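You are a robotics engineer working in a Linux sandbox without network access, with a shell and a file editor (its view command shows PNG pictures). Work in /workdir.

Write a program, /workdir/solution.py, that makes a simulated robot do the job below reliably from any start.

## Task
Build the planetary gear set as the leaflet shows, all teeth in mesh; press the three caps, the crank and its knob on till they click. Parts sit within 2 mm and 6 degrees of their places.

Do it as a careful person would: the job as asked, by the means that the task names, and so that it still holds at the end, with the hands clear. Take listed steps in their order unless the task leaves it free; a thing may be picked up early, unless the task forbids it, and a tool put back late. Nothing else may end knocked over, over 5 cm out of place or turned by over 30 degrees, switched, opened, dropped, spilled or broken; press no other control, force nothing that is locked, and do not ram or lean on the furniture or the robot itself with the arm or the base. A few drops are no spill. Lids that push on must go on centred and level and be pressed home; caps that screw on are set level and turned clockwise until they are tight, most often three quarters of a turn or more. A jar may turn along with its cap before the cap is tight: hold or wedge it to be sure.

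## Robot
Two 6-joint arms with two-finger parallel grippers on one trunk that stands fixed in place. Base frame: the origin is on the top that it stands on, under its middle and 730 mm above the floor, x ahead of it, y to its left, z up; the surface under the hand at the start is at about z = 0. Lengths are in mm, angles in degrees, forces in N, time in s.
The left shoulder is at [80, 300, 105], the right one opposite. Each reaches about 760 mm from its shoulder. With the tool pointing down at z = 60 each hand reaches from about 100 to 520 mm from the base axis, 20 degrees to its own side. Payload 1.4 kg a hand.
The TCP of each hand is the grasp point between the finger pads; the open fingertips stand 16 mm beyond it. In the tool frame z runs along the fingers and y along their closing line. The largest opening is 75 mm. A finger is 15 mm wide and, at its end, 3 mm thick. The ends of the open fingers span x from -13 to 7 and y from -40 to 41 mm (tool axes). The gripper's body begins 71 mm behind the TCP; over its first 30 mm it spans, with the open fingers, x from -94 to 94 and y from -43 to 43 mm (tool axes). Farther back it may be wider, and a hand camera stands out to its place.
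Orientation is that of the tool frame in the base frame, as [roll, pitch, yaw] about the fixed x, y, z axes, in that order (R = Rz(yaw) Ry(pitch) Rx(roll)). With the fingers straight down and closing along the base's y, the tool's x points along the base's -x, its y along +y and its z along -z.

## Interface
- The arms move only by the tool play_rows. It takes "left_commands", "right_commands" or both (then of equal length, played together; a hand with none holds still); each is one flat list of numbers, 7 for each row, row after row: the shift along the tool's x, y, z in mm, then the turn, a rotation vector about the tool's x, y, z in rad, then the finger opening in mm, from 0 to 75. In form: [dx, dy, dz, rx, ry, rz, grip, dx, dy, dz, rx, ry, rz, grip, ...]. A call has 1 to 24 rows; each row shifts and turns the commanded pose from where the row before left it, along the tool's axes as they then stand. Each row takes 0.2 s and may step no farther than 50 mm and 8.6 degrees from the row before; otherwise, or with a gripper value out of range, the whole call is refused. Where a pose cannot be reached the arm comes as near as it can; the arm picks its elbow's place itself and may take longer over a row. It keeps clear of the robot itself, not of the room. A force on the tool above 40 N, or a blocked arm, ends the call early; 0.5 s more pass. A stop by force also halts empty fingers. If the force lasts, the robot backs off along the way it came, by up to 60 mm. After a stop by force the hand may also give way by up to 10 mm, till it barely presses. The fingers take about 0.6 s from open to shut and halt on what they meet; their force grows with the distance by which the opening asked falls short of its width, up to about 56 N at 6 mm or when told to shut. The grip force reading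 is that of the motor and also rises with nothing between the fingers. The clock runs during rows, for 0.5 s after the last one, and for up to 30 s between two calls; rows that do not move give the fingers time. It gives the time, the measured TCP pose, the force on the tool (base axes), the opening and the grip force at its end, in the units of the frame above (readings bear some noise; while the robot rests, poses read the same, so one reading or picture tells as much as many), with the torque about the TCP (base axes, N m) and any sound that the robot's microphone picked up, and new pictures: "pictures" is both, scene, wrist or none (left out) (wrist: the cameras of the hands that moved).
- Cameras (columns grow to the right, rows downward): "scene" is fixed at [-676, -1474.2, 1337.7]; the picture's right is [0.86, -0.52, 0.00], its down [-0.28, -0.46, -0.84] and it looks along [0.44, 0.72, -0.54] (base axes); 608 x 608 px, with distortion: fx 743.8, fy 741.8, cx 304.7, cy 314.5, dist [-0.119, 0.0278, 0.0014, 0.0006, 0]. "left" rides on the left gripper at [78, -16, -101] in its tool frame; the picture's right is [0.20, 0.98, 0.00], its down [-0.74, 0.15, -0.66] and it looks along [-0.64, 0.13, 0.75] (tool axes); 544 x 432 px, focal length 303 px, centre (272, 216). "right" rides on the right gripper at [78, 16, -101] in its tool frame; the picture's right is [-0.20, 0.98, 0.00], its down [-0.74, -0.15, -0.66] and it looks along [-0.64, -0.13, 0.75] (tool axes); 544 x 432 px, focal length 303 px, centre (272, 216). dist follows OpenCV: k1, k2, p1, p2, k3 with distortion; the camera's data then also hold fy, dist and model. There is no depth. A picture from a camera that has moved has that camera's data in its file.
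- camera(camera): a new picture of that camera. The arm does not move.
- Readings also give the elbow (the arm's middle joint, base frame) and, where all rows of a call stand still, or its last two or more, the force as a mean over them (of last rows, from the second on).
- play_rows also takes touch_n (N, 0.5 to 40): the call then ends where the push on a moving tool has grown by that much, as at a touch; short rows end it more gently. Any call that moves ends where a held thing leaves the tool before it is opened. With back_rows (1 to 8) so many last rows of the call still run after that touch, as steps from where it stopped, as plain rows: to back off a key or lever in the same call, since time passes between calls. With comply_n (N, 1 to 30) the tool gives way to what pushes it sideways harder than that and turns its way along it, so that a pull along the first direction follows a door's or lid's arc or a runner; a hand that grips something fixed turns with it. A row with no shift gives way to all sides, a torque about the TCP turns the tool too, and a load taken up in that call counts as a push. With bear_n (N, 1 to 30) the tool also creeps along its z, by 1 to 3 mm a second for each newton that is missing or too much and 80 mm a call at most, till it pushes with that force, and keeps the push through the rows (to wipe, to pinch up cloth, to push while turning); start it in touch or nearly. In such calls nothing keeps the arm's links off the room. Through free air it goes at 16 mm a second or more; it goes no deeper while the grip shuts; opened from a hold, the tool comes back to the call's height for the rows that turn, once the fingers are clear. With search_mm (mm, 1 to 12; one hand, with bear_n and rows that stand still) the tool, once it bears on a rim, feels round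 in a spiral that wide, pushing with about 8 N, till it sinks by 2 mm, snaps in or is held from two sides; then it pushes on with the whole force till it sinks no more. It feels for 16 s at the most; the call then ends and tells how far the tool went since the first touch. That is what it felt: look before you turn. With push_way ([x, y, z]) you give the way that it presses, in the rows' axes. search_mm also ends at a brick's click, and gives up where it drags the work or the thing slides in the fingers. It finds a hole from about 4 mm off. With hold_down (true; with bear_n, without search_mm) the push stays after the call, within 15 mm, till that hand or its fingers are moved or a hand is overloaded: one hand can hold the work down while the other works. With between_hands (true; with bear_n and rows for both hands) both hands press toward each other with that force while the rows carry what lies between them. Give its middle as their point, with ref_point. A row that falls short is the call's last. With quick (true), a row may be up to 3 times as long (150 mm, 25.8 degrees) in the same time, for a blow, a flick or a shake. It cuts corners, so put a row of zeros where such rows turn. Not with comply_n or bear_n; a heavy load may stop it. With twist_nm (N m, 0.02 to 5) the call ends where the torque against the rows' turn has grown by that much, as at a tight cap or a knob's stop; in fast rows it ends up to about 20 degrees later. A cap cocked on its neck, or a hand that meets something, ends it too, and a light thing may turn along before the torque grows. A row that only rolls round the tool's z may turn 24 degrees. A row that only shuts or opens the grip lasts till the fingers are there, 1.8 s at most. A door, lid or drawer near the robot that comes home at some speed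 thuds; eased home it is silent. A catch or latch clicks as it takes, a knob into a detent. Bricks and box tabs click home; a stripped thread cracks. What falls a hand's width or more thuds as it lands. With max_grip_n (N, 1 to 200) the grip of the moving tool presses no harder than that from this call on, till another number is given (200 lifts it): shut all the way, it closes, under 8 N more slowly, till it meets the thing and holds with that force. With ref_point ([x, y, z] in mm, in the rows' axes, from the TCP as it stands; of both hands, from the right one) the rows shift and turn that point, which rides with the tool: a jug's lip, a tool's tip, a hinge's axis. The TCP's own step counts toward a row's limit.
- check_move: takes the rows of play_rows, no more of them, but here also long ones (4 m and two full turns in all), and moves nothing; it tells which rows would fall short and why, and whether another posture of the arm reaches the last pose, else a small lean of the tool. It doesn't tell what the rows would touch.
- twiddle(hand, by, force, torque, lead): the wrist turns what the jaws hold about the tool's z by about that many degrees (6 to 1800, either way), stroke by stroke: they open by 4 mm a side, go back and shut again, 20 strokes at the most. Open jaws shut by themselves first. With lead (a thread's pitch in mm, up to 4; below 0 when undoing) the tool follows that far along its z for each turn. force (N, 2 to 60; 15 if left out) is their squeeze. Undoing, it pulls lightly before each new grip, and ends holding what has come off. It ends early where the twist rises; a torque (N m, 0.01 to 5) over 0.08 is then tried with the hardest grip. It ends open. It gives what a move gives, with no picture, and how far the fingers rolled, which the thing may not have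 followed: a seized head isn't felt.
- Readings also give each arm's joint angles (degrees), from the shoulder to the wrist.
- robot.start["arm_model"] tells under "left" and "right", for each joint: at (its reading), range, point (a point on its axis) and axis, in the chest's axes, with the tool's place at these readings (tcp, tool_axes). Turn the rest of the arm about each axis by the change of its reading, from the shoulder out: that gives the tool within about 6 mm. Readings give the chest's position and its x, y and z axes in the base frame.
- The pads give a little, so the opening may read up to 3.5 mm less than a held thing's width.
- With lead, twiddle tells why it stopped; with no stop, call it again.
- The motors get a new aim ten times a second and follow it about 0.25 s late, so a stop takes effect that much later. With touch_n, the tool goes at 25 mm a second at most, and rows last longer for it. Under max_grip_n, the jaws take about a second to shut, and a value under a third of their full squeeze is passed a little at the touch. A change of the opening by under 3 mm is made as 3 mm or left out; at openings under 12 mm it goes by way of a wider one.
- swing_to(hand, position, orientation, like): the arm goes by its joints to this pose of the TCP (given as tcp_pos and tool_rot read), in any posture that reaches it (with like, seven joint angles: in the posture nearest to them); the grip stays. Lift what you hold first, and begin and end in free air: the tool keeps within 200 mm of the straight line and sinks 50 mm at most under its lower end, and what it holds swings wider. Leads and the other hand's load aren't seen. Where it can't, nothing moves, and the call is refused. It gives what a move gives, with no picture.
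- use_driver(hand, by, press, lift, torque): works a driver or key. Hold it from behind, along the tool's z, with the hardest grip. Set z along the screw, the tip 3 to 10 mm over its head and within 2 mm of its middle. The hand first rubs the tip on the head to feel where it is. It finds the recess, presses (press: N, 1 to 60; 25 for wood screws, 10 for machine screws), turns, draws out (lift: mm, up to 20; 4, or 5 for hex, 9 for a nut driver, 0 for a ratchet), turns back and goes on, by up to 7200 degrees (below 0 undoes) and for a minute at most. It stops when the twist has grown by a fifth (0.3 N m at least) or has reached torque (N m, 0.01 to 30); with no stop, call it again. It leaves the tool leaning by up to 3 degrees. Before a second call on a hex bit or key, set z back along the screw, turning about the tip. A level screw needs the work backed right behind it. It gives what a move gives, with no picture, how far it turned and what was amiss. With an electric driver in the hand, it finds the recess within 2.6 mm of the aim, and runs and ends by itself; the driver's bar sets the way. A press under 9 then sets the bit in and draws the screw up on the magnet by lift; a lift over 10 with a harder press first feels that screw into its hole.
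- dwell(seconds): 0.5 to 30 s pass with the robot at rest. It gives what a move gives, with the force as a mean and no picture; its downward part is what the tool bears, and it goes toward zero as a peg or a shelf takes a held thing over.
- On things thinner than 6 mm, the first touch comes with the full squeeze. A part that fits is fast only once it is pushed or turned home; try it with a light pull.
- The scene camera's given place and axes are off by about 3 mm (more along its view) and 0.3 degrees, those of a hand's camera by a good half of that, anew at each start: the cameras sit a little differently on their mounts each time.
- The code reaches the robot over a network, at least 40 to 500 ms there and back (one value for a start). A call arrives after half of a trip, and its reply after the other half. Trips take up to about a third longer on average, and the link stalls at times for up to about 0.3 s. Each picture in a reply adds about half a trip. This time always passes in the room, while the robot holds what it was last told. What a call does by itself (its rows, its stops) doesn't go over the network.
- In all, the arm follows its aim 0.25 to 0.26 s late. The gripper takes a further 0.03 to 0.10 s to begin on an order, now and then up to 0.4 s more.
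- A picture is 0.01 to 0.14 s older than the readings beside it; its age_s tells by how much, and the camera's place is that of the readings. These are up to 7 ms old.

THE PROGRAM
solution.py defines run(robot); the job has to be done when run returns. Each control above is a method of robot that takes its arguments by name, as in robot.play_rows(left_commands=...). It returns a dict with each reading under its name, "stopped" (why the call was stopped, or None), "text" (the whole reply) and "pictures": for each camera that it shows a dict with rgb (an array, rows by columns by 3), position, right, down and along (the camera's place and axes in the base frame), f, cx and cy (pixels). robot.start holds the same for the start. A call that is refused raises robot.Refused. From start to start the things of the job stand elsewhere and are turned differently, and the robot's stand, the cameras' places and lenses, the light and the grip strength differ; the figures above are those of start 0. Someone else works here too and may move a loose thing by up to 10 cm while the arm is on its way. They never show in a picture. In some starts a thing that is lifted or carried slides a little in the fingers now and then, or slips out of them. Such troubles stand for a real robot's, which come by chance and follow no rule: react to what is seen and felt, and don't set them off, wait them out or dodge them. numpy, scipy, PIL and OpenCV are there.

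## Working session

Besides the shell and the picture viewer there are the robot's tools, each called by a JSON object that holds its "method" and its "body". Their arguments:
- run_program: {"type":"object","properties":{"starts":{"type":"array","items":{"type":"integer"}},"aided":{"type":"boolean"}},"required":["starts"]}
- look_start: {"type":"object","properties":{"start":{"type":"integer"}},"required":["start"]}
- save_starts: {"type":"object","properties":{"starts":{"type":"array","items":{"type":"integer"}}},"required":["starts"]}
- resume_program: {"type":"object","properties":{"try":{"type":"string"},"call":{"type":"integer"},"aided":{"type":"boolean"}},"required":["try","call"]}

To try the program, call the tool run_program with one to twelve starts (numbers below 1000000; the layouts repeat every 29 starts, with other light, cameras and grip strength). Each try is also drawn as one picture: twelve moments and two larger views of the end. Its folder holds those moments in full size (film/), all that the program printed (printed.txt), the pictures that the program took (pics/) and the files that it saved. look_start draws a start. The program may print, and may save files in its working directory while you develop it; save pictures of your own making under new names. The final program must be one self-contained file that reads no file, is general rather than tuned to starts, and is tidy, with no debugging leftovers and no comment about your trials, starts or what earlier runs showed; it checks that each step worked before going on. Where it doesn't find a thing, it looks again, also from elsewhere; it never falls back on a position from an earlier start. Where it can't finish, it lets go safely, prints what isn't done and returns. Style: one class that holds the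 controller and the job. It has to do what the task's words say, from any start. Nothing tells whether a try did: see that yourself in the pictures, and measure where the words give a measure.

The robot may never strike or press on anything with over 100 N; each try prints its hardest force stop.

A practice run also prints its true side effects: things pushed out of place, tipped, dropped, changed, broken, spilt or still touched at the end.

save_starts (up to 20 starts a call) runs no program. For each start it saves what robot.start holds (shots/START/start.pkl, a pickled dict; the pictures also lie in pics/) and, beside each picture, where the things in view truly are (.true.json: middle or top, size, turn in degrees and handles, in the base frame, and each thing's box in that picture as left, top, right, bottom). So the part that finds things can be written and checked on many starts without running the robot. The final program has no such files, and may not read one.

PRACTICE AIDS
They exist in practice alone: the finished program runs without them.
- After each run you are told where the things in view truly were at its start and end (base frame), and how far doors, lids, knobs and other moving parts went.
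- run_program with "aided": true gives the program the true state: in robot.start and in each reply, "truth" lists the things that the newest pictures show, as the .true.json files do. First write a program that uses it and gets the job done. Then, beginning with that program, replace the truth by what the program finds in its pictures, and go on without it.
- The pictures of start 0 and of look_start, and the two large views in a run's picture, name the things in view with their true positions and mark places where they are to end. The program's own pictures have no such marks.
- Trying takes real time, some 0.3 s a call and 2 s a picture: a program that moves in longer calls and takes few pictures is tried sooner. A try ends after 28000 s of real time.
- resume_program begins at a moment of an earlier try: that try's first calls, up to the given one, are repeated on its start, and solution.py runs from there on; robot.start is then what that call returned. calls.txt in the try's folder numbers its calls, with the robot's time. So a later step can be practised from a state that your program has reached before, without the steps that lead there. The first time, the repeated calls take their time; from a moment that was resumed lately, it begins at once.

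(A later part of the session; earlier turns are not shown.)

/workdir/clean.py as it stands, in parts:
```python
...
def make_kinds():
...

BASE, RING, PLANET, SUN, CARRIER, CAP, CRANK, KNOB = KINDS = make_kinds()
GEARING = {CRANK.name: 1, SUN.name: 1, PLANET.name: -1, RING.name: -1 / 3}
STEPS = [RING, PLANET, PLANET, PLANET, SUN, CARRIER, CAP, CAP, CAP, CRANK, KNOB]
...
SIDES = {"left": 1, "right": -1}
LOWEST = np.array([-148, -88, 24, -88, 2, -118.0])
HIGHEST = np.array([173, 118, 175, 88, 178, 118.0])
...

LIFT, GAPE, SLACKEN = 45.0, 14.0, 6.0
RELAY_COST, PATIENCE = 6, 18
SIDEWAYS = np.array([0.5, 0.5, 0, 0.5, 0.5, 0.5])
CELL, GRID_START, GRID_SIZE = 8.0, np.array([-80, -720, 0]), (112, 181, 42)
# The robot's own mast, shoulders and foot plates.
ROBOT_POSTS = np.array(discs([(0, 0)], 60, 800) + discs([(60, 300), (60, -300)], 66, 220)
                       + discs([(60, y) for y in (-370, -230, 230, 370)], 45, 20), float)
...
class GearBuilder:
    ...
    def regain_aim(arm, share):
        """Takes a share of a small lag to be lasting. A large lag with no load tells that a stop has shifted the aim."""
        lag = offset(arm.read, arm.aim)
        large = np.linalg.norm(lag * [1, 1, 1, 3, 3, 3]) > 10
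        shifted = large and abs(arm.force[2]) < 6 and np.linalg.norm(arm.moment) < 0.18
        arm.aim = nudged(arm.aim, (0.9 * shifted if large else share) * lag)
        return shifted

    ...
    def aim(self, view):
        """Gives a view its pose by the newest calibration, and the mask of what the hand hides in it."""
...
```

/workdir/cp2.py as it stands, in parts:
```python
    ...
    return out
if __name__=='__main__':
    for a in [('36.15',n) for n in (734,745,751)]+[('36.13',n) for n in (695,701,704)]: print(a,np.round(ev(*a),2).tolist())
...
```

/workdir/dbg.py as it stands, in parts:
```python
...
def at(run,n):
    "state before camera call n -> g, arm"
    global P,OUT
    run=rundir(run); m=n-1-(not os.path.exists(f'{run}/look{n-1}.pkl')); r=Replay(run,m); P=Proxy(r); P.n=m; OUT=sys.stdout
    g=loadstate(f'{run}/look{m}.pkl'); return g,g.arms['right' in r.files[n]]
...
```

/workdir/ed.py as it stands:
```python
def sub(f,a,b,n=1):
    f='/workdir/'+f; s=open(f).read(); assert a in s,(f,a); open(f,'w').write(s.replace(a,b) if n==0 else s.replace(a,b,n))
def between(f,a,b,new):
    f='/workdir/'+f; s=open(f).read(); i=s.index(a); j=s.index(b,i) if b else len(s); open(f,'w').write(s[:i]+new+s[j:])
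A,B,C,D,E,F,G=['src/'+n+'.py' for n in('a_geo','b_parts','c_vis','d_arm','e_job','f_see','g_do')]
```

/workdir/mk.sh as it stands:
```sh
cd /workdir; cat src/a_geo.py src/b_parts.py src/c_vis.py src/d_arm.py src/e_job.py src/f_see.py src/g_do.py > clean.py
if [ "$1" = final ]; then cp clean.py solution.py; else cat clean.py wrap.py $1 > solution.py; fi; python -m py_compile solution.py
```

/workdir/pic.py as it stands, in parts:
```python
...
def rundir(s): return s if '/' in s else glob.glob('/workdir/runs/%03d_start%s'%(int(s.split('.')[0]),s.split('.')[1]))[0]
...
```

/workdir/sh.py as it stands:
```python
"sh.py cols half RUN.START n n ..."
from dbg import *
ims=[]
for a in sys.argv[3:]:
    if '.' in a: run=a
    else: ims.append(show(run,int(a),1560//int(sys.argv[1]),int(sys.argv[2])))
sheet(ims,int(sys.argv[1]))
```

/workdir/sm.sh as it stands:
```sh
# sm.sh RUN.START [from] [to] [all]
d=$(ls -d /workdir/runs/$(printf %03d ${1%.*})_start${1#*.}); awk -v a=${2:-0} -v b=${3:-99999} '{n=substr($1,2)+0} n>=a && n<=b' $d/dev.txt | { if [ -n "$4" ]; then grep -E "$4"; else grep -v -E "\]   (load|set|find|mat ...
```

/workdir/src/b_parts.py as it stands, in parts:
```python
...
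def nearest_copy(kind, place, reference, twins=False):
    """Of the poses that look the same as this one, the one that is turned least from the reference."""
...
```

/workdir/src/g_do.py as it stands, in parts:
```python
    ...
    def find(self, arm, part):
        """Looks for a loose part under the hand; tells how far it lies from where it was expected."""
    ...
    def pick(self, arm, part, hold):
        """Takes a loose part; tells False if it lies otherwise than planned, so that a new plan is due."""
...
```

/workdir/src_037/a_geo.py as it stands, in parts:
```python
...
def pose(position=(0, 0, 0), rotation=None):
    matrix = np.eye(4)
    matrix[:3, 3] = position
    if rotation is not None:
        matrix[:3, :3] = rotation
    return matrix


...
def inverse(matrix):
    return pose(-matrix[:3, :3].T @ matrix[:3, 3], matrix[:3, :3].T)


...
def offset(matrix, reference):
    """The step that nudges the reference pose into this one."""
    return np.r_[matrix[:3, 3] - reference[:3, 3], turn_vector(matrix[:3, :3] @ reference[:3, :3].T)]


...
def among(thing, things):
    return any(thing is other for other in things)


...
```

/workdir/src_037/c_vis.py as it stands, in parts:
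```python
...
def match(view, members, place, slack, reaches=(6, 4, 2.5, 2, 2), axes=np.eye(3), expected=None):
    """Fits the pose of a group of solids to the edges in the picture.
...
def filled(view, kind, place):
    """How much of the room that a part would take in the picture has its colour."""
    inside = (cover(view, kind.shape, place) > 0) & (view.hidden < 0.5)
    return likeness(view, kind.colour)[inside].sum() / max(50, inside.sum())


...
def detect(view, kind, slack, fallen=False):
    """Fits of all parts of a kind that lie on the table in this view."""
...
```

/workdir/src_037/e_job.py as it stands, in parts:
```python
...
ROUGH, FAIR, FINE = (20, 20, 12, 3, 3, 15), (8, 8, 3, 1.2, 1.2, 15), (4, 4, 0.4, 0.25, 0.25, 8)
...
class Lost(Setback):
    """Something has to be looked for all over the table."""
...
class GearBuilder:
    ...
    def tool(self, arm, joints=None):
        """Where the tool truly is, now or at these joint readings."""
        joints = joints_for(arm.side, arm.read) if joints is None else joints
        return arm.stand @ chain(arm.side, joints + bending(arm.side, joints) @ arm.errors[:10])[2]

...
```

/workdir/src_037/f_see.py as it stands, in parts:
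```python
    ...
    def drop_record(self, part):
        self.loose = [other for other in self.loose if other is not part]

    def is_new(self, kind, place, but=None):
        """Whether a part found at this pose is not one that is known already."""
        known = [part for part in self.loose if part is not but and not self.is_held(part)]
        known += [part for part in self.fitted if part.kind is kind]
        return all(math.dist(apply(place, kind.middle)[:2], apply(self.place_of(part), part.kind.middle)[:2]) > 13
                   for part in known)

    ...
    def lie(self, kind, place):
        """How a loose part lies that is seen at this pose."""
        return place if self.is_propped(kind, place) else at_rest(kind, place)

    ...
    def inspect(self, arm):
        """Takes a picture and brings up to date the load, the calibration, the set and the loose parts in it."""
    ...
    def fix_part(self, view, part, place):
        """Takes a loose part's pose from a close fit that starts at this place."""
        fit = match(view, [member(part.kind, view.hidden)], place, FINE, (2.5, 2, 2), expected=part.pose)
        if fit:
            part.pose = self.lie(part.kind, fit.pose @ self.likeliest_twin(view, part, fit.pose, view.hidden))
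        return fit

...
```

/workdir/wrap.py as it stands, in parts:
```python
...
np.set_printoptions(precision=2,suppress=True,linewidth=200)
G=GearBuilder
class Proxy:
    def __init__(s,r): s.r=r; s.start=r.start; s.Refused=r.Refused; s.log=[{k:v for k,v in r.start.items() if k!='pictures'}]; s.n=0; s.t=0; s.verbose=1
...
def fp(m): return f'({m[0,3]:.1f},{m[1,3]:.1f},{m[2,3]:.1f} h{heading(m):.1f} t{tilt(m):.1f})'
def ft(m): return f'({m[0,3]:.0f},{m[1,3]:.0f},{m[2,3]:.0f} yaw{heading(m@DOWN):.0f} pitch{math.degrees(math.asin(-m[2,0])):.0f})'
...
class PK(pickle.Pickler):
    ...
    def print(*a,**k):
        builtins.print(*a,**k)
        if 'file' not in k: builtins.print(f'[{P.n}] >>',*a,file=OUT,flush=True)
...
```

View /workdir/v/a.png

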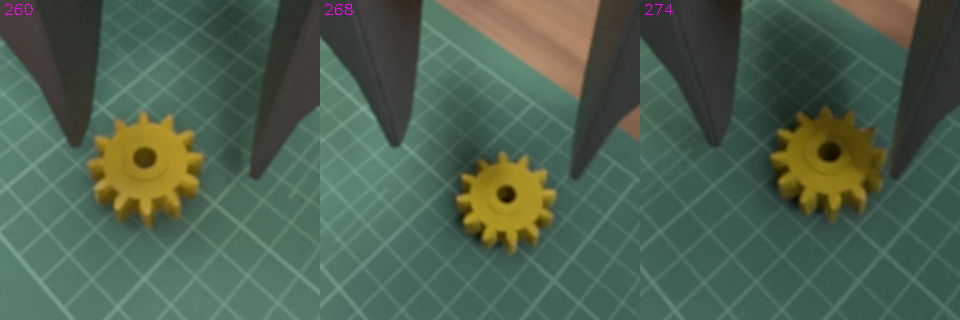

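```bash
cd /workdir && python sh.py 3 80 37.19 253 260 268 274 279 285; cat > /tmp/q.py <<'EOF'
import sys; sys.path.insert(0,'/workdir')
from dbg import *
import dbg
for n in (253,260,268,274,279):
    g,arm=at('37.19',n); dbg.OUT=open('/dev/null','w'); v=g.inspect(arm)
    p=min(g.loose,key=lambda p:math.dist(p.pose[:2,3],v.tool[:2,3]))
    print(n,ft(v.tool),fp(p.pose),'in tool',(inverse(v.tool)@p.pose)[:3,3], 'aim-read',offset(arm.aim,arm.read))
EOF
python /tmp/q.py
```

```text
253 (321,1,66 yaw30 pitch-5) (321.0,0.8,0.0 h14.7 t0.0) in tool [-4.9   0.19 65.57] aim-read [-0.35 -0.07 -0.92  0.07  0.24  0.11]
260 (321,0,34 yaw31 pitch-5) (321.3,-0.2,0.0 h15.5 t0.0) in tool [-2.9  -0.59 33.51] aim-read [-0.24 -0.3  -1.46 -0.05  0.05 -0.01]
268 (320,-1,63 yaw-150 pitch-5) (320.6,-1.0,0.0 h14.7 t0.0) in tool [-4.47  1.2  62.97] aim-read [ 0.7  -0.27  0.86 -0.17 -0.24 -0.19]
274 (320,-0,33 yaw-149 pitch-5) (320.1,-0.5,0.0 h15.9 t0.0) in tool [-2.7   0.24 33.17] aim-read [ 0.33  0.07 -1.33  0.33  0.13 -0.13]
279 (319,-1,18 yaw-149 pitch-5) (320.0,-1.1,0.0 h16.3 t0.0) in tool [-1.19  0.73 18.17] aim-read [ 0.87 -0.28  1.83 -0.24 -0.11  0.23]
```

View /workdir/v/a.png

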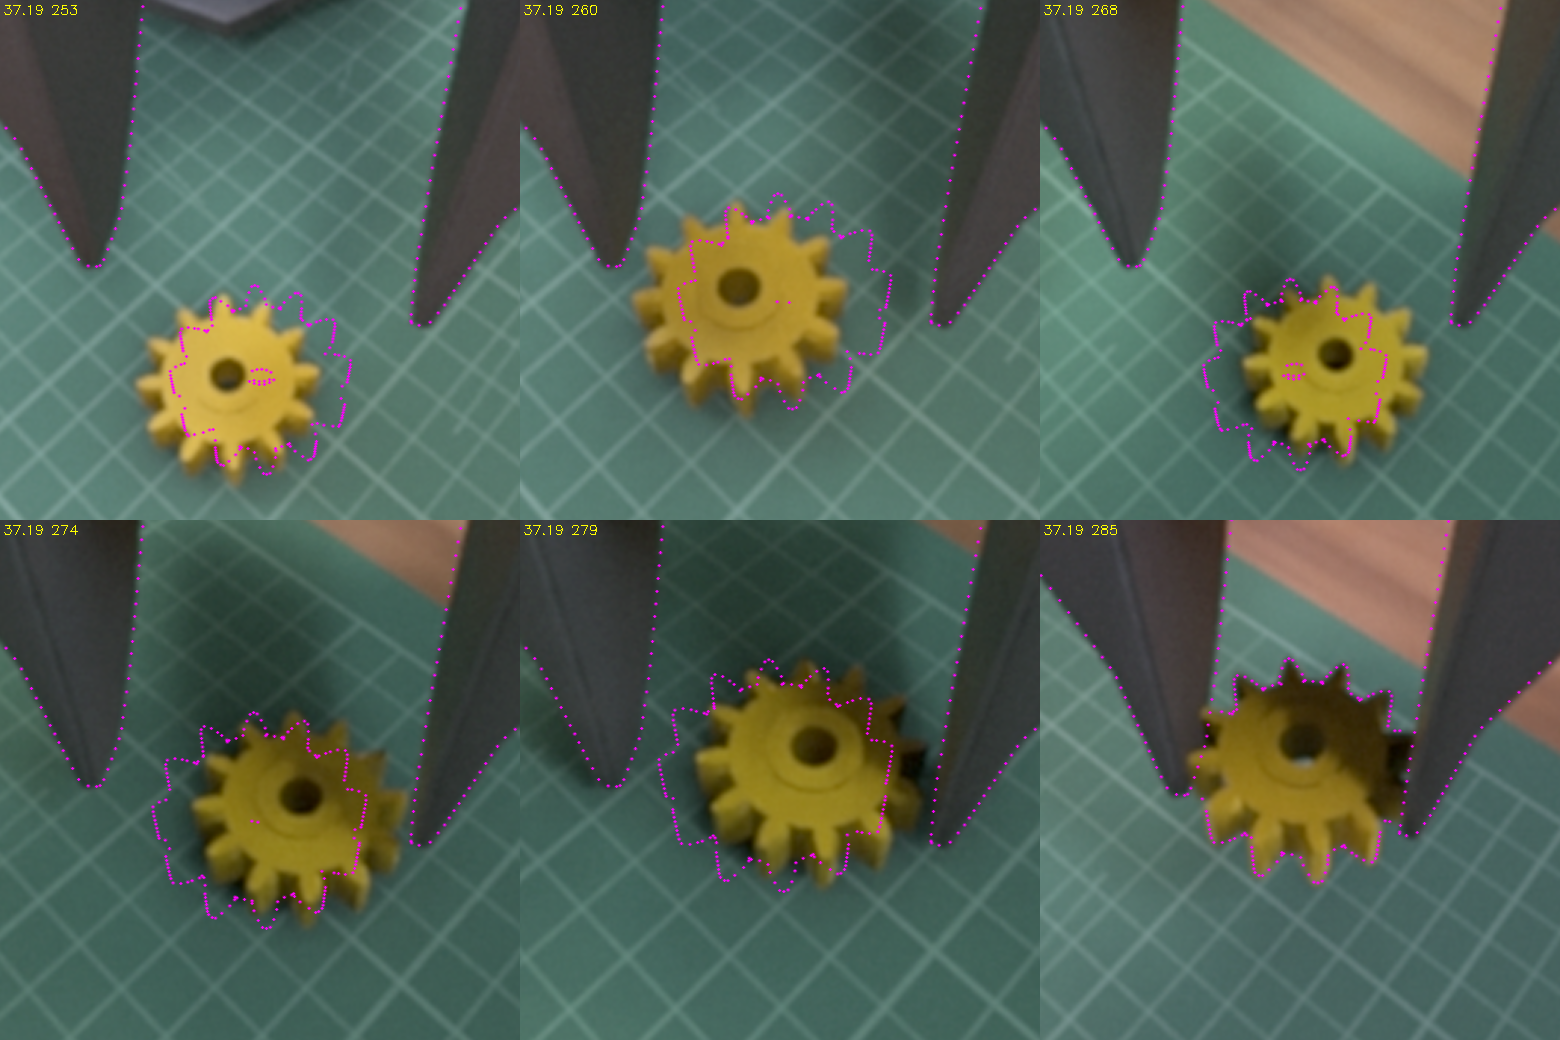

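```bash
cd /workdir && W=200 sh sm.sh 37.19 215 250 . | tail -14; cat > /tmp/e.py <<'EOF'
exec(open('/workdir/ed.py').read())
between(G,"    def find(self, arm, part):","    def pick(self",'''    def find(self, arm, part):
        """Looks for a loose part under the hand; tells how far it lies from where it was expected."""
        kind, expected, upset = part.kind, part.pose, part.kind.name in self.upset
        view = self.inspect(arm)
        seen = among(part, view.seen)
        there = seen or filled(view, kind, part.pose) > 0.5
        fits = detect(view, kind, FAIR, upset) if not seen or len(kind.rests + kind.falls * upset) > 1 else []
        places = [self.lie(kind, fit.pose) for fit in fits if fit.score > 0.6 and self.is_new(kind, fit.pose, part)]
        place = min(places, key=lambda place: math.dist(place[:3, 3], expected[:3, 3]), default=None)
        near = place is not None and math.dist(place[:3, 3], expected[:3, 3]) < (40 if there else 160)
        if near and (not seen or abs(place[2, 2] ** 2 - expected[2, 2] ** 2) > 0.5):
            part.pose, part.mark, seen = nearest_copy(kind, place, expected, twins=True), None, False
            part.evidence = 0 * part.evidence
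        elif not there:
            self.drop_record(part)
            self.refuted.append(part)
            raise Lost(f"the {kind.name} is no longer there")
        if not seen:
            self.fix_part(view, part, part.pose)
        if not kind.period:
            part.pose = nearest_copy(kind, part.pose, expected)
        return np.linalg.norm(offset(part.pose, expected) * [1, 1, 1, 0.6, 0.6, 0.6])

''')
EOF
python /tmp/e.py; sh mk.sh; cat > fd1.py <<'EOF'
"replay every find of these runs with the present code and list the ones that differ or are unseen"
from dbg import *
import dbg,sys,re
from multiprocessing import Pool
def one(run):
    out=[]; d=rundir(run); cnt=0
    for l in open(d+'/dev.txt'):
        m=re.match(r'\[(\d+) \d+\]   find \(([-\d.]+),([-\d.]+),',l)
        if not m: continue
        n,x,y=int(m[1]),float(m[2]),float(m[3]); g,arm=at(run,n); dbg.OUT=open('/dev/null','w'); g.upset=set()
        p=min(g.loose,key=lambda p:math.dist(p.pose[:2,3],(x,y))); ev=np.copy(p.evidence); cnt+=1
        seen=[]; ins=g.inspect
        def insp(a):
            v=ins(a); seen.append(among(p,v.seen)); return v
        g.inspect=insp
        try: mv=g.find(arm,p)
        except Setback as e: out.append(f'{run} {n} {e}'); continue
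        dd=math.dist(p.pose[:2,3],(x,y))
        if dd>0.5 or not seen[0]: out.append(f'{run} {n} {p.kind.name} seen={seen[0]} diff {dd:.1f} moved {mv:.1f} z{g.tool(arm)[2,3]:.0f} ev{ev}->{p.evidence}')
    return out+[f'{run} {cnt} finds']
if __name__=='__main__':
    for r in Pool(3).imap(one,sys.argv[1:]): print('\n'.join(r),flush=True)
EOF
nproc; time python fd1.py 37.19 33.71 33.72 33.73 33.74 33.75 33.76 33.77 33.78
```

```text
[220 284]   set (436.1,117.8,0.8 h105.5 t0.1) 0.73/16 0.96/275 0.82/66 0.75/91 [-52.0, -49.1, -51.4] 
[220 284] SEAT 0.5 False
[220 284] PLAN (502.5,-86.0 h14.0) right (498,-86,19 yaw-1 pitch15)  rest (320.0,0.0,0.0 h15.0)
[225 300]   mat [ 0.25  0.1  -0.47  0.03]
[225 300]   find (502.2,-85.4 h14.2) moved 0.7 
[229 304]   mat [-0.43  0.21 -0.14  0.16]
[229 304]   find (501.5,-85.1 h14.4) moved 0.7 
[233 307]   mat [-0.08  0.25  0.02  0.14]
[233 307]   find (501.3,-85.5 h14.2) moved 0.5 
[237 312]   load [-1.77 -0.52 -0.61  0.6  -1.4   0.22] 0.90/79  
[237 312]   mat [-0.32  0.04  0.    0.02]
[240 319]   load [-0.22  0.05  0.05 -0.12  1.13  0.18] 0.90/75  
[240 319]   mat [ 0.9   0.   -0.05 -0.03]
[247 327] PLAN (321.0,0.8 h14.7) left (321,1,20 yaw30 pitch-5) 
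2
37.19 253 planet gear seen=False diff 7.1 moved 6.4 z66 ev[0.]->[0.]
37.19 260 planet gear seen=False diff 7.3 moved 7.3 z34 ev[0.]->[0.]
37.19 268 planet gear seen=False diff 7.0 moved 7.8 z63 ev[0.]->[0.]
37.19 274 planet gear seen=False diff 7.0 moved 6.7 z33 ev[0.]->[0.]
37.19 279 planet gear seen=False diff 6.1 moved 5.7 z18 ev[0.]->[0.]
37.19 495 pin cap seen=False diff 0.0 moved 54.8 z63 ev[0. 0.]->[0. 0.]
37.19 586 pin cap seen=False diff 0.0 moved 0.6 z17 ev[ 0.25 -0.25]->[ 0.25 -0.25]
37.19 654 pin cap seen=False diff 0.0 moved 54.8 z63 ev[0. 0.]->[0. 0.]
37.19 674 pin cap seen=False diff 0.0 moved 0.6 z17 ev[ 0.31 -0.31]->[ 0.31 -0.31]
37.19 40 finds
33.71 36 finds
33.72 551 crank knob seen=False diff 0.0 moved 1.1 z17 ev[ 1. -1.]->[ 1.21 -1.21]
33.72 33 finds
33.73 42 finds
33.74 35 finds
33.75 749 crank knob seen=False diff 0.0 moved 3.4 z17 ev[ 0.8 -0.8]->[ 1.09 -1.09]
33.75 42 finds
33.76 39 finds
33.77 39 finds
33.78 36 finds
real	1m59.493s
user	3m40.138s
sys	0m5.313s
```

```bash
cd /workdir && cat > lint.py <<'EOF'
import ast,re,sys,collections
s=open('/workdir/clean.py').read(); L=s.split('\n'); t=ast.parse(s)
for i,l in enumerate(L,1):
    if len(l)>120: print('long',i,len(l))
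    if l!=l.rstrip(): print('trail',i)
    if i>2 and l.startswith('    ') and L[i-2]=='' and L[i-3]=='': print('double blank',i)
    if i>3 and l and L[i-2]==L[i-3]==L[i-4]=='': print('triple',i)
words=collections.Counter(re.findall(r'[A-Za-z_]\w*',s))
for n in ast.walk(t):
    if isinstance(n,(ast.FunctionDef,ast.ClassDef)) and words[n.name]<2: print('unused def',n.name)
    if isinstance(n,ast.FunctionDef):
        loads={m.id for m in ast.walk(n) if isinstance(m,ast.Name) and isinstance(m.ctx,ast.Load)}
        for m in ast.walk(n):
            if isinstance(m,ast.Name) and isinstance(m.ctx,ast.Store) and m.id not in loads and m.id!='_': print('unused local',n.name,m.id)
        for a in n.args.args:
            if a.arg not in loads and a.arg!='self': print('unused arg',n.name,a.arg)
        if n.args.args and n.args.args[0].arg=='self' and 'self' not in loads: print('no self',n.name)
for n in t.body:
    if isinstance(n,ast.Assign):
        for m in ast.walk(n):
            if isinstance(m,ast.Name) and isinstance(m.ctx,ast.Store) and words[m.id]<2: print('unused const',m.id)
    if isinstance(n,(ast.Import,ast.ImportFrom)):
        for a in n.names:
            if words[a.asname or a.name]<2: print('unused import',a.name)
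loadsA={m.attr for m in ast.walk(t) if isinstance(m,ast.Attribute) and isinstance(m.ctx,ast.Load)}
for m in ast.walk(t):
    if isinstance(m,ast.Attribute) and isinstance(m.ctx,ast.Store) and m.attr not in loadsA: print('unused attr',m.attr)
    if isinstance(m,ast.Call) and getattr(m.func,'id','')in('Record','kind_of_part'):
        for k in m.keywords:
            if k.arg and k.arg not in loadsA and k.arg not in('holds',): print('unused field',k.arg)
print(len(L),'lines')
EOF
python lint.py; python -m pyflakes clean.py 2>&1 | head -3; grep -n "#" clean.py | grep -v -- "-----"
```

```text
long 968 121
double blank 1486
unused def __init__
no self tool
no self joints_to_read
no self ways_out
no self outlook
no self margins
no self calibrate_mount
no self follow_part
unused const KINDS
1966 lines
python3.13: No module named pyflakes
152:# A part's origin is the middle of its foot, on its main axis; gears have a tooth along x.
737:STIFFNESS = np.array([80, 80, 80, 10, 10, 10]) * 1000 * np.pi / 180  # N mm per degree
739:# What the readings miss: six joint offsets, four joints' sag in degrees per N m, the shift and lean of the stand.
741:# A finger's sections: z, back, front and thickness, in the tool's axes.
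821:# The robot's own mast, shoulders and foot plates.
825:# How far a part may be from where it is expected: before the calibration, after it, and in a close look.
827:# Postures to look from: distance and bearing from the shoulder (outward above zero), the hand's turn, the opening.
831:# Where a part that misses its pin is set down next: along the line of sight, and across it.
1793:            if kind is PLANET and self.height_over(arm, seat) < kind.release - 0.7:  # or the fingers jam in the ring
```

```bash
cd /workdir && cat > /tmp/e.py <<'EOF'
exec(open('/workdir/ed.py').read())
sub(E,'''"""Takes a share of a small lag to be lasting. A large lag with no load tells that a stop has shifted the aim."""''',
      '''"""Takes a share of a small lag to be lasting; a large lag with no load means that the aim has shifted."""''')
s=open('/workdir/'+F).read(); open('/workdir/'+F,'w').write(s.rstrip('\n')+'\n\n')
s=open('/workdir/'+G).read(); open('/workdir/'+G,'w').write(s.lstrip('\n'))
sub(B,"CRANK, KNOB = KINDS = make_kinds()","CRANK, KNOB = make_kinds()")
sub('wrap.py',"G=GearBuilder\n","G=GearBuilder; KINDS=BASE,RING,PLANET,SUN,CARRIER,CAP,CRANK,KNOB\n")
sub(E,'''LIFT, GAPE, SLACKEN = 45.0, 14.0, 6.0
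RELAY_COST, PATIENCE = 6, 18
SIDEWAYS = np.array([0.5, 0.5, 0, 0.5, 0.5, 0.5])
CELL, GRID_START, GRID_SIZE = 8.0, np.array([-80, -720, 0]), (112, 181, 42)
# The robot's own mast, shoulders and foot plates.
''','''# How high the hand comes in over a loose part; how much wider than a part the fingers open to take it, and to let go.
LIFT, GAPE, SLACKEN = 45.0, 14.0, 6.0
# The effort of putting a part down to grip it anew; how many tries in a row may bring no part home.
RELAY_COST, PATIENCE = 6, 18
# The share of each lag that is made up for on the way up or down.
SIDEWAYS = np.array([0.5, 0.5, 0, 0.5, 0.5, 0.5])
# The map of the free room over the table.
CELL, GRID_START, GRID_SIZE = 8.0, np.array([-80, -720, 0]), (112, 181, 42)
# The robot's own mast, shoulders and foot plates; the layer over the table that a travelling hand keeps out of.
''')
sub(B,"GEARING = {","# How far each part turns with the crank, and the leaflet's order.\nGEARING = {")
sub(D,"LOWEST = ","# The joints' ranges and stiffness, and the wrist's place in the tool's axes.\nLOWEST = ")
EOF
python /tmp/e.py; sh mk.sh; python lint.py; sed -n 1478,1490p clean.py
```

```text
unused def __init__
no self tool
no self joints_to_read
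no self ways_out
no self outlook
no self margins
no self calibrate_mount
no self follow_part
1971 lines
                    for drop in (0, -3, -6, 3) for swing in (0, 12, -12)]
            slid = max((other for other in fits if other), key=lambda other: other.count, default=None)
            better = slid and slid.share > 0.55 and (not fit or slid.count > 1.25 * fit.count + 2 or fit.share > 0.55)
            if better and spills(view, kind, slid.pose @ seat, pads @ seat) > 0.04:
                fit, arm.gripped = slid, inverse(view.tool) @ slid.pose @ seat
        arm.hold.seen = fit and fit.count >= 6 and fit.share > 0.4
        if arm.hold.seen:
            twin = self.likeliest_twin(view, arm.held, fit.pose @ seat, view.hand)
            arm.in_hand, arm.gripped = inverse(view.tool) @ fit.pose @ seat @ twin, arm.gripped @ twin
            arm.held.pose = arm.held.pose @ twin
            self.aim(view)
        return fit
```

{"method": "run_program", "body": {"starts": [79,80,81,82,83,84,85,86]}}

```text
start 79: the program ran to its end; ended at 903 s after 655 calls; force stops 0; side effects: none; picture: runs/038_start79/film.png
truly, at the start (base frame, mm): gear base middle [342.0, 140.0, 18.0], turned -77.0 degrees; ring gear middle [449.0, 314.0, 6.0], turned -90.0 degrees; planet gear middle [484.0, -25.0, 6.0], turned -134.0 degrees; planet gear middle [157.0, -67.0, 6.0], turned 91.0 degrees; planet gear middle [351.0, -100.0, 6.0], turned -7.0 degrees; sun gear middle [339.0, -181.0, 21.0], turned -96.0 degrees; planet carrier middle [298.0, 328.0, 4.0], turned 174.0 degrees; pin cap middle [386.0, -27.0, 6.0], turned 171.0 degrees; pin cap middle [309.0, -50.0, 6.0], turned 161.0 degrees; pin cap middle [323.0, 269.0, 6.0], turned 23.0 degrees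; crank arm middle [490.0, -181.0, 9.0], turned -121.0 degrees; crank knob middle [288.0, -5.0, 7.0], turned -39.0 degrees; brass sleeve middle [400.0, -325.0, 18.0], turned -82.0 degrees; square stem middle [485.0, -280.0, 60.0], turned -90.0 degrees; vise head middle [390.0, -255.0, 23.0], turned -98.0 degrees; rotary crank middle [317.0, -269.0, 12.0], turned -80.0 degrees
truly, at the end (base frame, mm): gear base middle [341.0, 140.0, 18.0], turned -77.0 degrees; ring gear middle [341.0, 140.0, 15.0], turned -75.0 degrees; planet gear middle [320.0, 161.0, 15.0], turned 1.0 degrees; planet gear middle [332.0, 111.0, 15.0], turned 93.0 degrees; planet gear middle [370.0, 147.0, 15.0], turned 62.0 degrees; sun gear middle [340.0, 140.0, 30.0], turned 42.0 degrees; planet carrier middle [336.0, 145.0, 25.0], turned 42.0 degrees; pin cap middle [320.0, 162.0, 36.0], turned -3.0 degrees; pin cap middle [370.0, 146.0, 36.0], turned 29.0 degrees; pin cap middle [332.0, 111.0, 36.0], turned -49.0 degrees; crank arm middle [354.0, 152.0, 52.0], turned 42.0 degrees; crank knob middle [369.0, 165.0, 63.0], turned 101.0 degrees; jaw shaft middle [305.0, -480.0, 24.0], turned 90.0 degrees; knurled nut middle [320.0, -350.0, 7.0], turned 90.0 degrees; rotary crank middle [317.0, -269.0, 12.0], turned -80.0 degrees; brass sleeve middle [400.0, -325.0, 18.0], turned -82.0 degrees
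The gear set is built.

start 80: the program ran to its end; ended at 1100 s after 735 calls; force stops 0; side effects: none; picture: runs/038_start80/film.png
truly, at the start (base frame, mm): gear base middle [365.0, 6.0, 18.0], turned -94.0 degrees; ring gear middle [425.0, 249.0, 6.0], turned -62.0 degrees; planet gear middle [334.0, -265.0, 6.0], turned 169.0 degrees; planet gear middle [146.0, -143.0, 6.0], turned -178.0 degrees; planet gear middle [504.0, 12.0, 6.0], turned -63.0 degrees; sun gear middle [231.0, 36.0, 21.0], turned 137.0 degrees; planet carrier middle [286.0, 184.0, 4.0], turned -80.0 degrees; pin cap middle [416.0, 110.0, 6.0], turned 126.0 degrees; pin cap middle [257.0, -239.0, 6.0], turned 177.0 degrees; pin cap middle [513.0, 122.0, 6.0], turned 68.0 degrees; crank arm middle [235.0, -48.0, 9.0], turned -38.0 degrees; crank knob middle [413.0, -163.0, 7.0], turned -60.0 degrees; vise head middle [390.0, -355.0, 23.0], turned -98.0 degrees; square stem middle [485.0, -380.0, 60.0], turned -90.0 degrees; rotary crank middle [317.0, -369.0, 12.0], turned -80.0 degrees; brass sleeve middle [400.0, -425.0, 18.0], turned -82.0 degrees
truly, at the end (base frame, mm): gear base middle [366.0, 1.0, 18.0], turned -94.0 degrees; ring gear middle [366.0, 2.0, 15.0], turned -143.0 degrees; planet gear middle [396.0, -1.0, 15.0], turned 105.0 degrees; planet gear middle [352.0, 29.0, 15.0], turned 102.0 degrees; planet gear middle [349.0, -24.0, 15.0], turned 162.0 degrees; sun gear middle [366.0, 1.0, 30.0], turned -5.0 degrees; planet carrier middle [362.0, -4.0, 25.0], turned 146.0 degrees; pin cap middle [349.0, -23.0, 36.0], turned -82.0 degrees; pin cap middle [353.0, 28.0, 36.0], turned -79.0 degrees; pin cap middle [396.0, -1.0, 36.0],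 turned -119.0 degrees; crank arm middle [364.0, -17.0, 52.0], turned -95.0 degrees; crank knob middle [362.0, -37.0, 63.0], turned 125.0 degrees; knurled nut middle [320.0, -450.0, 7.0], turned 90.0 degrees; rotary crank middle [317.0, -369.0, 12.0], turned -80.0 degrees; brass sleeve middle [400.0, -425.0, 18.0], turned -82.0 degrees; jaw shaft middle [305.0, -580.0, 24.0], turned 90.0 degrees
Setback: the set was out of view.
Setback: the crank knob slipped out of the fingers.
The gear set is built.

start 81: the program ran to its end; ended at 1157 s after 782 calls; force stops 0; side effects: none; picture: runs/038_start81/film.png
truly, at the start (base frame, mm): gear base middle [437.0, 33.0, 18.0], turned 157.0 degrees; ring gear middle [440.0, 240.0, 6.0], turned 21.0 degrees; planet gear middle [304.0, -100.0, 6.0], turned -163.0 degrees; planet gear middle [460.0, -196.0, 6.0], turned -86.0 degrees; planet gear middle [272.0, 29.0, 6.0], turned 173.0 degrees; sun gear middle [270.0, -33.0, 21.0], turned 4.0 degrees; planet carrier middle [265.0, 194.0, 4.0], turned 167.0 degrees; pin cap middle [323.0, -4.0, 6.0], turned 169.0 degrees; pin cap middle [321.0, 67.0, 6.0], turned 70.0 degrees; pin cap middle [218.0, 12.0, 6.0], turned 144.0 degrees; crank arm middle [342.0, -223.0, 9.0], turned -44.0 degrees; crank knob middle [329.0, 121.0, 7.0], turned 77.0 degrees; vise head middle [390.0, -305.0, 23.0], turned -98.0 degrees; square stem middle [485.0, -330.0, 60.0], turned -90.0 degrees; brass sleeve middle [400.0, -375.0, 18.0], turned -82.0 degrees; rotary crank middle [317.0, -319.0, 12.0], turned -80.0 degrees
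truly, at the end (base frame, mm): gear base middle [439.0, 35.0, 18.0], turned 157.0 degrees; ring gear middle [439.0, 35.0, 15.0], turned 89.0 degrees; planet gear middle [428.0, 8.0, 15.0], turned -155.0 degrees; planet gear middle [469.0, 40.0, 15.0], turned -66.0 degrees; planet gear middle [421.0, 59.0, 15.0], turned 56.0 degrees; sun gear middle [439.0, 36.0, 30.0], turned -113.0 degrees; planet carrier middle [435.0, 41.0, 25.0], turned 37.0 degrees; pin cap middle [427.0, 8.0, 36.0], turned -138.0 degrees; pin cap middle [469.0, 39.0, 36.0], turned 157.0 degrees; pin cap middle [421.0, 59.0, 36.0], turned -156.0 degrees; crank arm middle [423.0, 43.0, 52.0], turned 157.0 degrees; crank knob middle [404.0, 50.0, 63.0], turned -170.0 degrees; knurled nut middle [320.0, -400.0, 7.0], turned 90.0 degrees; jaw shaft middle [305.0, -530.0, 24.0], turned 90.0 degrees; rotary crank middle [317.0, -319.0, 12.0], turned -80.0 degrees; brass sleeve middle [400.0, -375.0, 18.0], turned -82.0 degrees
Setback: the ring gear slipped out of the fingers.
Setback: the ring gear is no longer there.
Setback: the crank cannot be fitted as it is held.
The gear set is built.

start 82: the program ran to its end; ended at 2696 s after 1553 calls; force stops 0; side effects: none; picture: runs/038_start82/film.png
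truly, at the start (base frame, mm): gear base middle [416.0, -50.0, 18.0], turned 158.0 degrees; ring gear middle [421.0, 189.0, 6.0], turned -95.0 degrees; planet gear middle [362.0, -177.0, 6.0], turned 178.0 degrees; planet gear middle [376.0, 83.0, 6.0], turned 14.0 degrees; planet gear middle [482.0, -259.0, 6.0], turned -22.0 degrees; sun gear middle [199.0, -178.0, 21.0], turned -157.0 degrees; planet carrier middle [306.0, 120.0, 4.0], turned -94.0 degrees; pin cap middle [231.0, 186.0, 6.0], turned -103.0 degrees; pin cap middle [216.0, -240.0, 6.0], turned 55.0 degrees; pin cap middle [301.0, -181.0, 6.0], turned 108.0 degrees; crank arm middle [378.0, -280.0, 9.0], turned -85.0 degrees; crank knob middle [214.0, 110.0, 7.0], turned -59.0 degrees; vise head middle [390.0, -355.0, 23.0], turned -98.0 degrees; square stem middle [485.0, -380.0, 60.0], turned -90.0 degrees; rotary crank middle [317.0, -369.0, 12.0], turned -80.0 degrees; brass sleeve middle [400.0, -425.0, 18.0], turned -82.0 degrees
truly, at the end (base frame, mm): gear base middle [414.0, -54.0, 18.0], turned 160.0 degrees; ring gear middle [415.0, -54.0, 15.0], turned 20.0 degrees; planet gear middle [395.0, -32.0, 15.0], turned -97.0 degrees; planet gear middle [404.0, -83.0, 15.0], turned 146.0 degrees; planet gear middle [444.0, -49.0, 15.0], turned -36.0 degrees; sun gear middle [414.0, -55.0, 30.0], turned -169.0 degrees; planet carrier middle [421.0, -53.0, 25.0], turned -79.0 degrees; pin cap middle [404.0, -83.0, 36.0], turned -8.0 degrees; pin cap middle [395.0, -31.0, 36.0], turned -151.0 degrees; crank arm middle [432.0, -51.0, 52.0], turned 12.0 degrees; crank knob middle [439.0, -76.0, 16.0], turned 153.0 degrees; knurled nut middle [320.0, -450.0, 7.0], turned 90.0 degrees; rotary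 crank middle [317.0, -369.0, 12.0], turned -80.0 degrees; brass sleeve middle [400.0, -425.0, 18.0], turned -82.0 degrees; vise head middle [390.0, -355.0, 23.0], turned -98.0 degrees; jaw shaft middle [305.0, -580.0, 24.0], turned 90.0 degrees
Setback: the crank knob is not in its place.
Setback: no hand can take the crank knob to its place.
Setback: no hand can take the crank knob to its place.
Setback: no hand can take the crank knob to its place.
Setback: no hand can take the crank knob to its place.
Setback: no hand can take the crank knob to its place.
Setback: no hand can take the crank knob to its place.
Setback: no hand can take the crank knob to its place.
Setback: no hand can take the crank knob to its place.
Setback: no hand can take the crank knob to its place.
Setback: no hand can take the crank knob to its place.
Setback: no hand can take the crank knob to its place.
Setback: no hand can take the crank knob to its place.
Setback: no hand can take the crank knob to its place.
Setback: no hand can take the crank knob to its place.
Setback: no hand can take the crank knob to its place.
Not done: crank knob.

start 83: the program ran to its end; ended at 2819 s after 1616 calls; force stops 0; side effects: none; picture: runs/038_start83/film.png
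truly, at the start (base frame, mm): gear base middle [389.0, 21.0, 18.0], turned 0.0 degrees; ring gear middle [406.0, 187.0, 6.0], turned -167.0 degrees; planet gear middle [437.0, -267.0, 6.0], turned 19.0 degrees; planet gear middle [253.0, 2.0, 6.0], turned 169.0 degrees; planet gear middle [175.0, -214.0, 6.0], turned 41.0 degrees; sun gear middle [280.0, -158.0, 21.0], turned -41.0 degrees; planet carrier middle [159.0, 32.0, 4.0], turned 103.0 degrees; pin cap middle [367.0, -239.0, 6.0], turned -59.0 degrees; pin cap middle [235.0, 195.0, 6.0], turned -177.0 degrees; pin cap middle [196.0, 166.0, 6.0], turned 173.0 degrees; crank arm middle [436.0, -155.0, 9.0], turned 169.0 degrees; crank knob middle [296.0, -266.0, 7.0], turned 20.0 degrees; square stem middle [435.0, -380.0, 60.0], turned -90.0 degrees; vise head middle [340.0, -355.0, 23.0], turned -98.0 degrees; brass sleeve middle [350.0, -425.0, 18.0], turned -82.0 degrees; rotary crank middle [267.0, -369.0, 12.0], turned -80.0 degrees
truly, at the end (base frame, mm): gear base middle [391.0, 22.0, 18.0], turned 0.0 degrees; ring gear middle [391.0, 22.0, 15.0], turned -112.0 degrees; planet gear middle [391.0, 52.0, 15.0], turned -143.0 degrees; planet gear middle [365.0, 7.0, 15.0], turned -22.0 degrees; planet gear middle [417.0, 7.0, 15.0], turned 70.0 degrees; sun gear middle [391.0, 22.0, 30.0], turned -171.0 degrees; planet carrier middle [391.0, 29.0, 25.0], turned 0.0 degrees; pin cap middle [417.0, 7.0, 36.0], turned 93.0 degrees; pin cap middle [365.0, 7.0, 36.0], turned 174.0 degrees; pin cap middle [391.0, 52.0, 36.0], turned 43.0 degrees; crank arm middle [388.0, 39.0, 52.0], turned 99.0 degrees; crank knob middle [423.0, 33.0, 16.0], turned 53.0 degrees; knurled nut middle [270.0, -450.0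, 7.0], turned 90.0 degrees; rotary crank middle [267.0, -369.0, 12.0], turned -80.0 degrees; brass sleeve middle [350.0, -425.0, 18.0], turned -82.0 degrees; vise head middle [340.0, -355.0, 23.0], turned -98.0 degrees
Setback: the crank slipped out of the fingers.
Setback: the crank knob is not in its place.
Setback: no hand can take the crank knob to its place.
Setback: the crank knob is not to be seen.
Setback: no hand can take the crank knob to its place.
Setback: no hand can take the crank knob to its place.
Setback: no hand can take the crank knob to its place.
Setback: no hand can take the crank knob to its place.
Setback: no hand can take the crank knob to its place.
Setback: no hand can take the crank knob to its place.
Setback: no hand can take the crank knob to its place.
Setback: no hand can take the crank knob to its place.
Setback: no hand can take the crank knob to its place.
Setback: no hand can take the crank knob to its place.
Setback: no hand can take the crank knob to its place.
Setback: no hand can take the crank knob to its place.
Setback: no hand can take the crank knob to its place.
Not done: crank knob.

start 84: the program ran to its end; ended at 1015 s after 689 calls; force stops 0; side effects: none; picture: runs/038_start84/film.png
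truly, at the start (base frame, mm): gear base middle [391.0, 128.0, 18.0], turned -74.0 degrees; ring gear middle [458.0, 309.0, 6.0], turned -165.0 degrees; planet gear middle [248.0, 120.0, 6.0], turned -25.0 degrees; planet gear middle [350.0, -31.0, 6.0], turned -114.0 degrees; planet gear middle [434.0, -112.0, 6.0], turned 84.0 degrees; sun gear middle [360.0, -136.0, 21.0], turned 149.0 degrees; planet carrier middle [241.0, 222.0, 4.0], turned 118.0 degrees; pin cap middle [513.0, 127.0, 6.0], turned 89.0 degrees; pin cap middle [288.0, -46.0, 6.0], turned -13.0 degrees; pin cap middle [410.0, 8.0, 6.0], turned 87.0 degrees; crank arm middle [232.0, 40.0, 9.0], turned 116.0 degrees; crank knob middle [165.0, 64.0, 7.0], turned -151.0 degrees; brass sleeve middle [400.0, -275.0, 18.0], turned -82.0 degrees; square stem middle [485.0, -230.0, 60.0], turned -90.0 degrees; vise head middle [390.0, -205.0, 23.0], turned -98.0 degrees; knurled nut middle [320.0, -300.0, 7.0], turned 90.0 degrees
truly, at the end (base frame, mm): gear base middle [392.0, 127.0, 18.0], turned -73.0 degrees; ring gear middle [392.0, 127.0, 15.0], turned -152.0 degrees; planet gear middle [421.0, 136.0, 15.0], turned -86.0 degrees; planet gear middle [385.0, 98.0, 15.0], turned 66.0 degrees; planet gear middle [370.0, 148.0, 15.0], turned 64.0 degrees; sun gear middle [392.0, 127.0, 30.0], turned 166.0 degrees; planet carrier middle [387.0, 132.0, 25.0], turned 46.0 degrees; pin cap middle [385.0, 98.0, 36.0], turned 76.0 degrees; pin cap middle [370.0, 148.0, 36.0], turned -127.0 degrees; pin cap middle [421.0, 136.0, 36.0], turned 62.0 degrees; crank arm middle [374.0, 132.0, 52.0], turned 166.0 degrees; crank knob middle [355.0, 137.0, 63.0], turned -118.0 degrees; jaw shaft middle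 [305.0, -430.0, 24.0], turned 90.0 degrees; knurled nut middle [320.0, -300.0, 7.0], turned 90.0 degrees; bobbin rest middle [322.0, -618.0, 23.0], turned -93.0 degrees; vise pedestal middle [420.0, -420.0, 16.0], turned -90.0 degrees
The gear set is built.

start 85: the program ran to its end; ended at 2867 s after 1486 calls; force stops 0; side effects: none; picture: runs/038_start85/film.png
truly, at the start (base frame, mm): gear base middle [400.0, 147.0, 18.0], turned -178.0 degrees; ring gear middle [367.0, 353.0, 6.0], turned -112.0 degrees; planet gear middle [391.0, 26.0, 6.0], turned -156.0 degrees; planet gear middle [275.0, 25.0, 6.0], turned -96.0 degrees; planet gear middle [447.0, -74.0, 6.0], turned -9.0 degrees; sun gear middle [504.0, 83.0, 21.0], turned -85.0 degrees; planet carrier middle [249.0, 216.0, 4.0], turned 110.0 degrees; pin cap middle [144.0, 24.0, 6.0], turned 24.0 degrees; pin cap middle [510.0, 180.0, 6.0], turned 151.0 degrees; pin cap middle [339.0, -165.0, 6.0], turned -59.0 degrees; crank arm middle [197.0, 68.0, 9.0], turned -2.0 degrees; crank knob middle [213.0, -46.0, 7.0], turned 42.0 degrees; brass sleeve middle [400.0, -275.0, 18.0], turned -82.0 degrees; vise head middle [390.0, -205.0, 23.0], turned -98.0 degrees; rotary crank middle [317.0, -219.0, 12.0], turned -80.0 degrees; vise pedestal middle [420.0, -420.0, 16.0], turned -90.0 degrees
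truly, at the end (base frame, mm): gear base middle [401.0, 147.0, 18.0], turned -178.0 degrees; ring gear middle [400.0, 147.0, 15.0], turned 42.0 degrees; planet gear middle [426.0, 163.0, 15.0], turned -162.0 degrees; planet gear middle [401.0, 117.0, 15.0], turned 136.0 degrees; planet gear middle [374.0, 162.0, 15.0], turned 17.0 degrees; sun gear middle [401.0, 147.0, 30.0], turned 121.0 degrees; planet carrier middle [407.0, 150.0, 25.0], turned -59.0 degrees; pin cap middle [374.0, 161.0, 36.0], turned -18.0 degrees; pin cap middle [402.0, 117.0, 36.0], turned 92.0 degrees; crank arm middle [416.0, 157.0, 52.0], turned 32.0 degrees; crank knob middle [213.0, -46.0, 7.0], turned 42.0 degrees; jaw shaft middle [305.0, -430.0, 24.0], turned 90.0 degrees; vise pedestal middle [420.0, -420.0, 16.0], turned -90.0 degrees; bobbin rest middle [322.0, -618.0, 23.0], turned -93.0 degrees; brass sleeve middle [400.0, -275.0, 18.0], turned -82.0 degrees; rotary crank middle [317.0, -219.0, 12.0], turned -80.0 degrees
Setback: the ring gear is no longer there.
Setback: the crank knob is no longer there.
Setback: the crank knob is not to be seen.
Setback: the crank knob is not to be seen.
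Setback: the crank knob is not to be seen.
Setback: the crank knob is not to be seen.
Setback: the crank knob is not to be seen.
Setback: the crank knob is not to be seen.
Setback: the crank knob is not to be seen.
Setback: the crank knob is not to be seen.
Setback: the crank knob is not to be seen.
Setback: the crank knob is not to be seen.
Setback: the crank knob is not to be seen.
Setback: the crank knob is not to be seen.
Setback: the crank knob is not to be seen.
Setback: the crank knob is not to be seen.
Setback: the crank knob is not to be seen.
Not done: crank knob.

start 86: the program ran to its end; ended at 1000 s after 716 calls; force stops 0; side effects: none; picture: runs/038_start86/film.png
truly, at the start (base frame, mm): gear base middle [389.0, 11.0, 18.0], turned -87.0 degrees; ring gear middle [456.0, 167.0, 6.0], turned -114.0 degrees; planet gear middle [327.0, -146.0, 6.0], turned 174.0 degrees; planet gear middle [252.0, -234.0, 6.0], turned -168.0 degrees; planet gear middle [232.0, 168.0, 6.0], turned 39.0 degrees; sun gear middle [152.0, -47.0, 21.0], turned -58.0 degrees; planet carrier middle [305.0, 264.0, 4.0], turned 26.0 degrees; pin cap middle [507.0, 38.0, 6.0], turned 19.0 degrees; pin cap middle [214.0, -44.0, 6.0], turned -139.0 degrees; pin cap middle [379.0, -222.0, 6.0], turned 27.0 degrees; crank arm middle [490.0, -132.0, 9.0], turned -30.0 degrees; crank knob middle [344.0, 151.0, 7.0], turned 162.0 degrees; vise head middle [390.0, -305.0, 23.0], turned -98.0 degrees; square stem middle [485.0, -330.0, 60.0], turned -90.0 degrees; brass sleeve middle [400.0, -375.0, 18.0], turned -82.0 degrees; rotary crank middle [317.0, -319.0, 12.0], turned -80.0 degrees
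truly, at the end (base frame, mm): gear base middle [388.0, 11.0, 18.0], turned -87.0 degrees; ring gear middle [388.0, 11.0, 15.0], turned -135.0 degrees; planet gear middle [371.0, 36.0, 15.0], turned -127.0 degrees; planet gear middle [418.0, 13.0, 15.0], turned -128.0 degrees; planet gear middle [375.0, -16.0, 15.0], turned -160.0 degrees; sun gear middle [388.0, 11.0, 30.0], turned 2.0 degrees; planet carrier middle [384.0, 17.0, 25.0], turned 34.0 degrees; pin cap middle [418.0, 13.0, 36.0], turned -145.0 degrees; pin cap middle [372.0, 36.0, 36.0], turned -104.0 degrees; pin cap middle [374.0, -15.0, 36.0], turned 71.0 degrees; crank arm middle [389.0, -7.0, 52.0], turned -88.0 degrees; crank knob middle [389.0, -27.0, 63.0], turned -27.0 degrees; knurled nut middle [320.0, -400.0, 7.0], turned 90.0 degrees; jaw shaft middle [305.0, -530.0, 24.0], turned 90.0 degrees; rotary crank middle [317.0, -319.0, 12.0], turned -80.0 degrees; brass sleeve middle [400.0, -375.0, 18.0], turned -82.0 degrees
The gear set is built.
```

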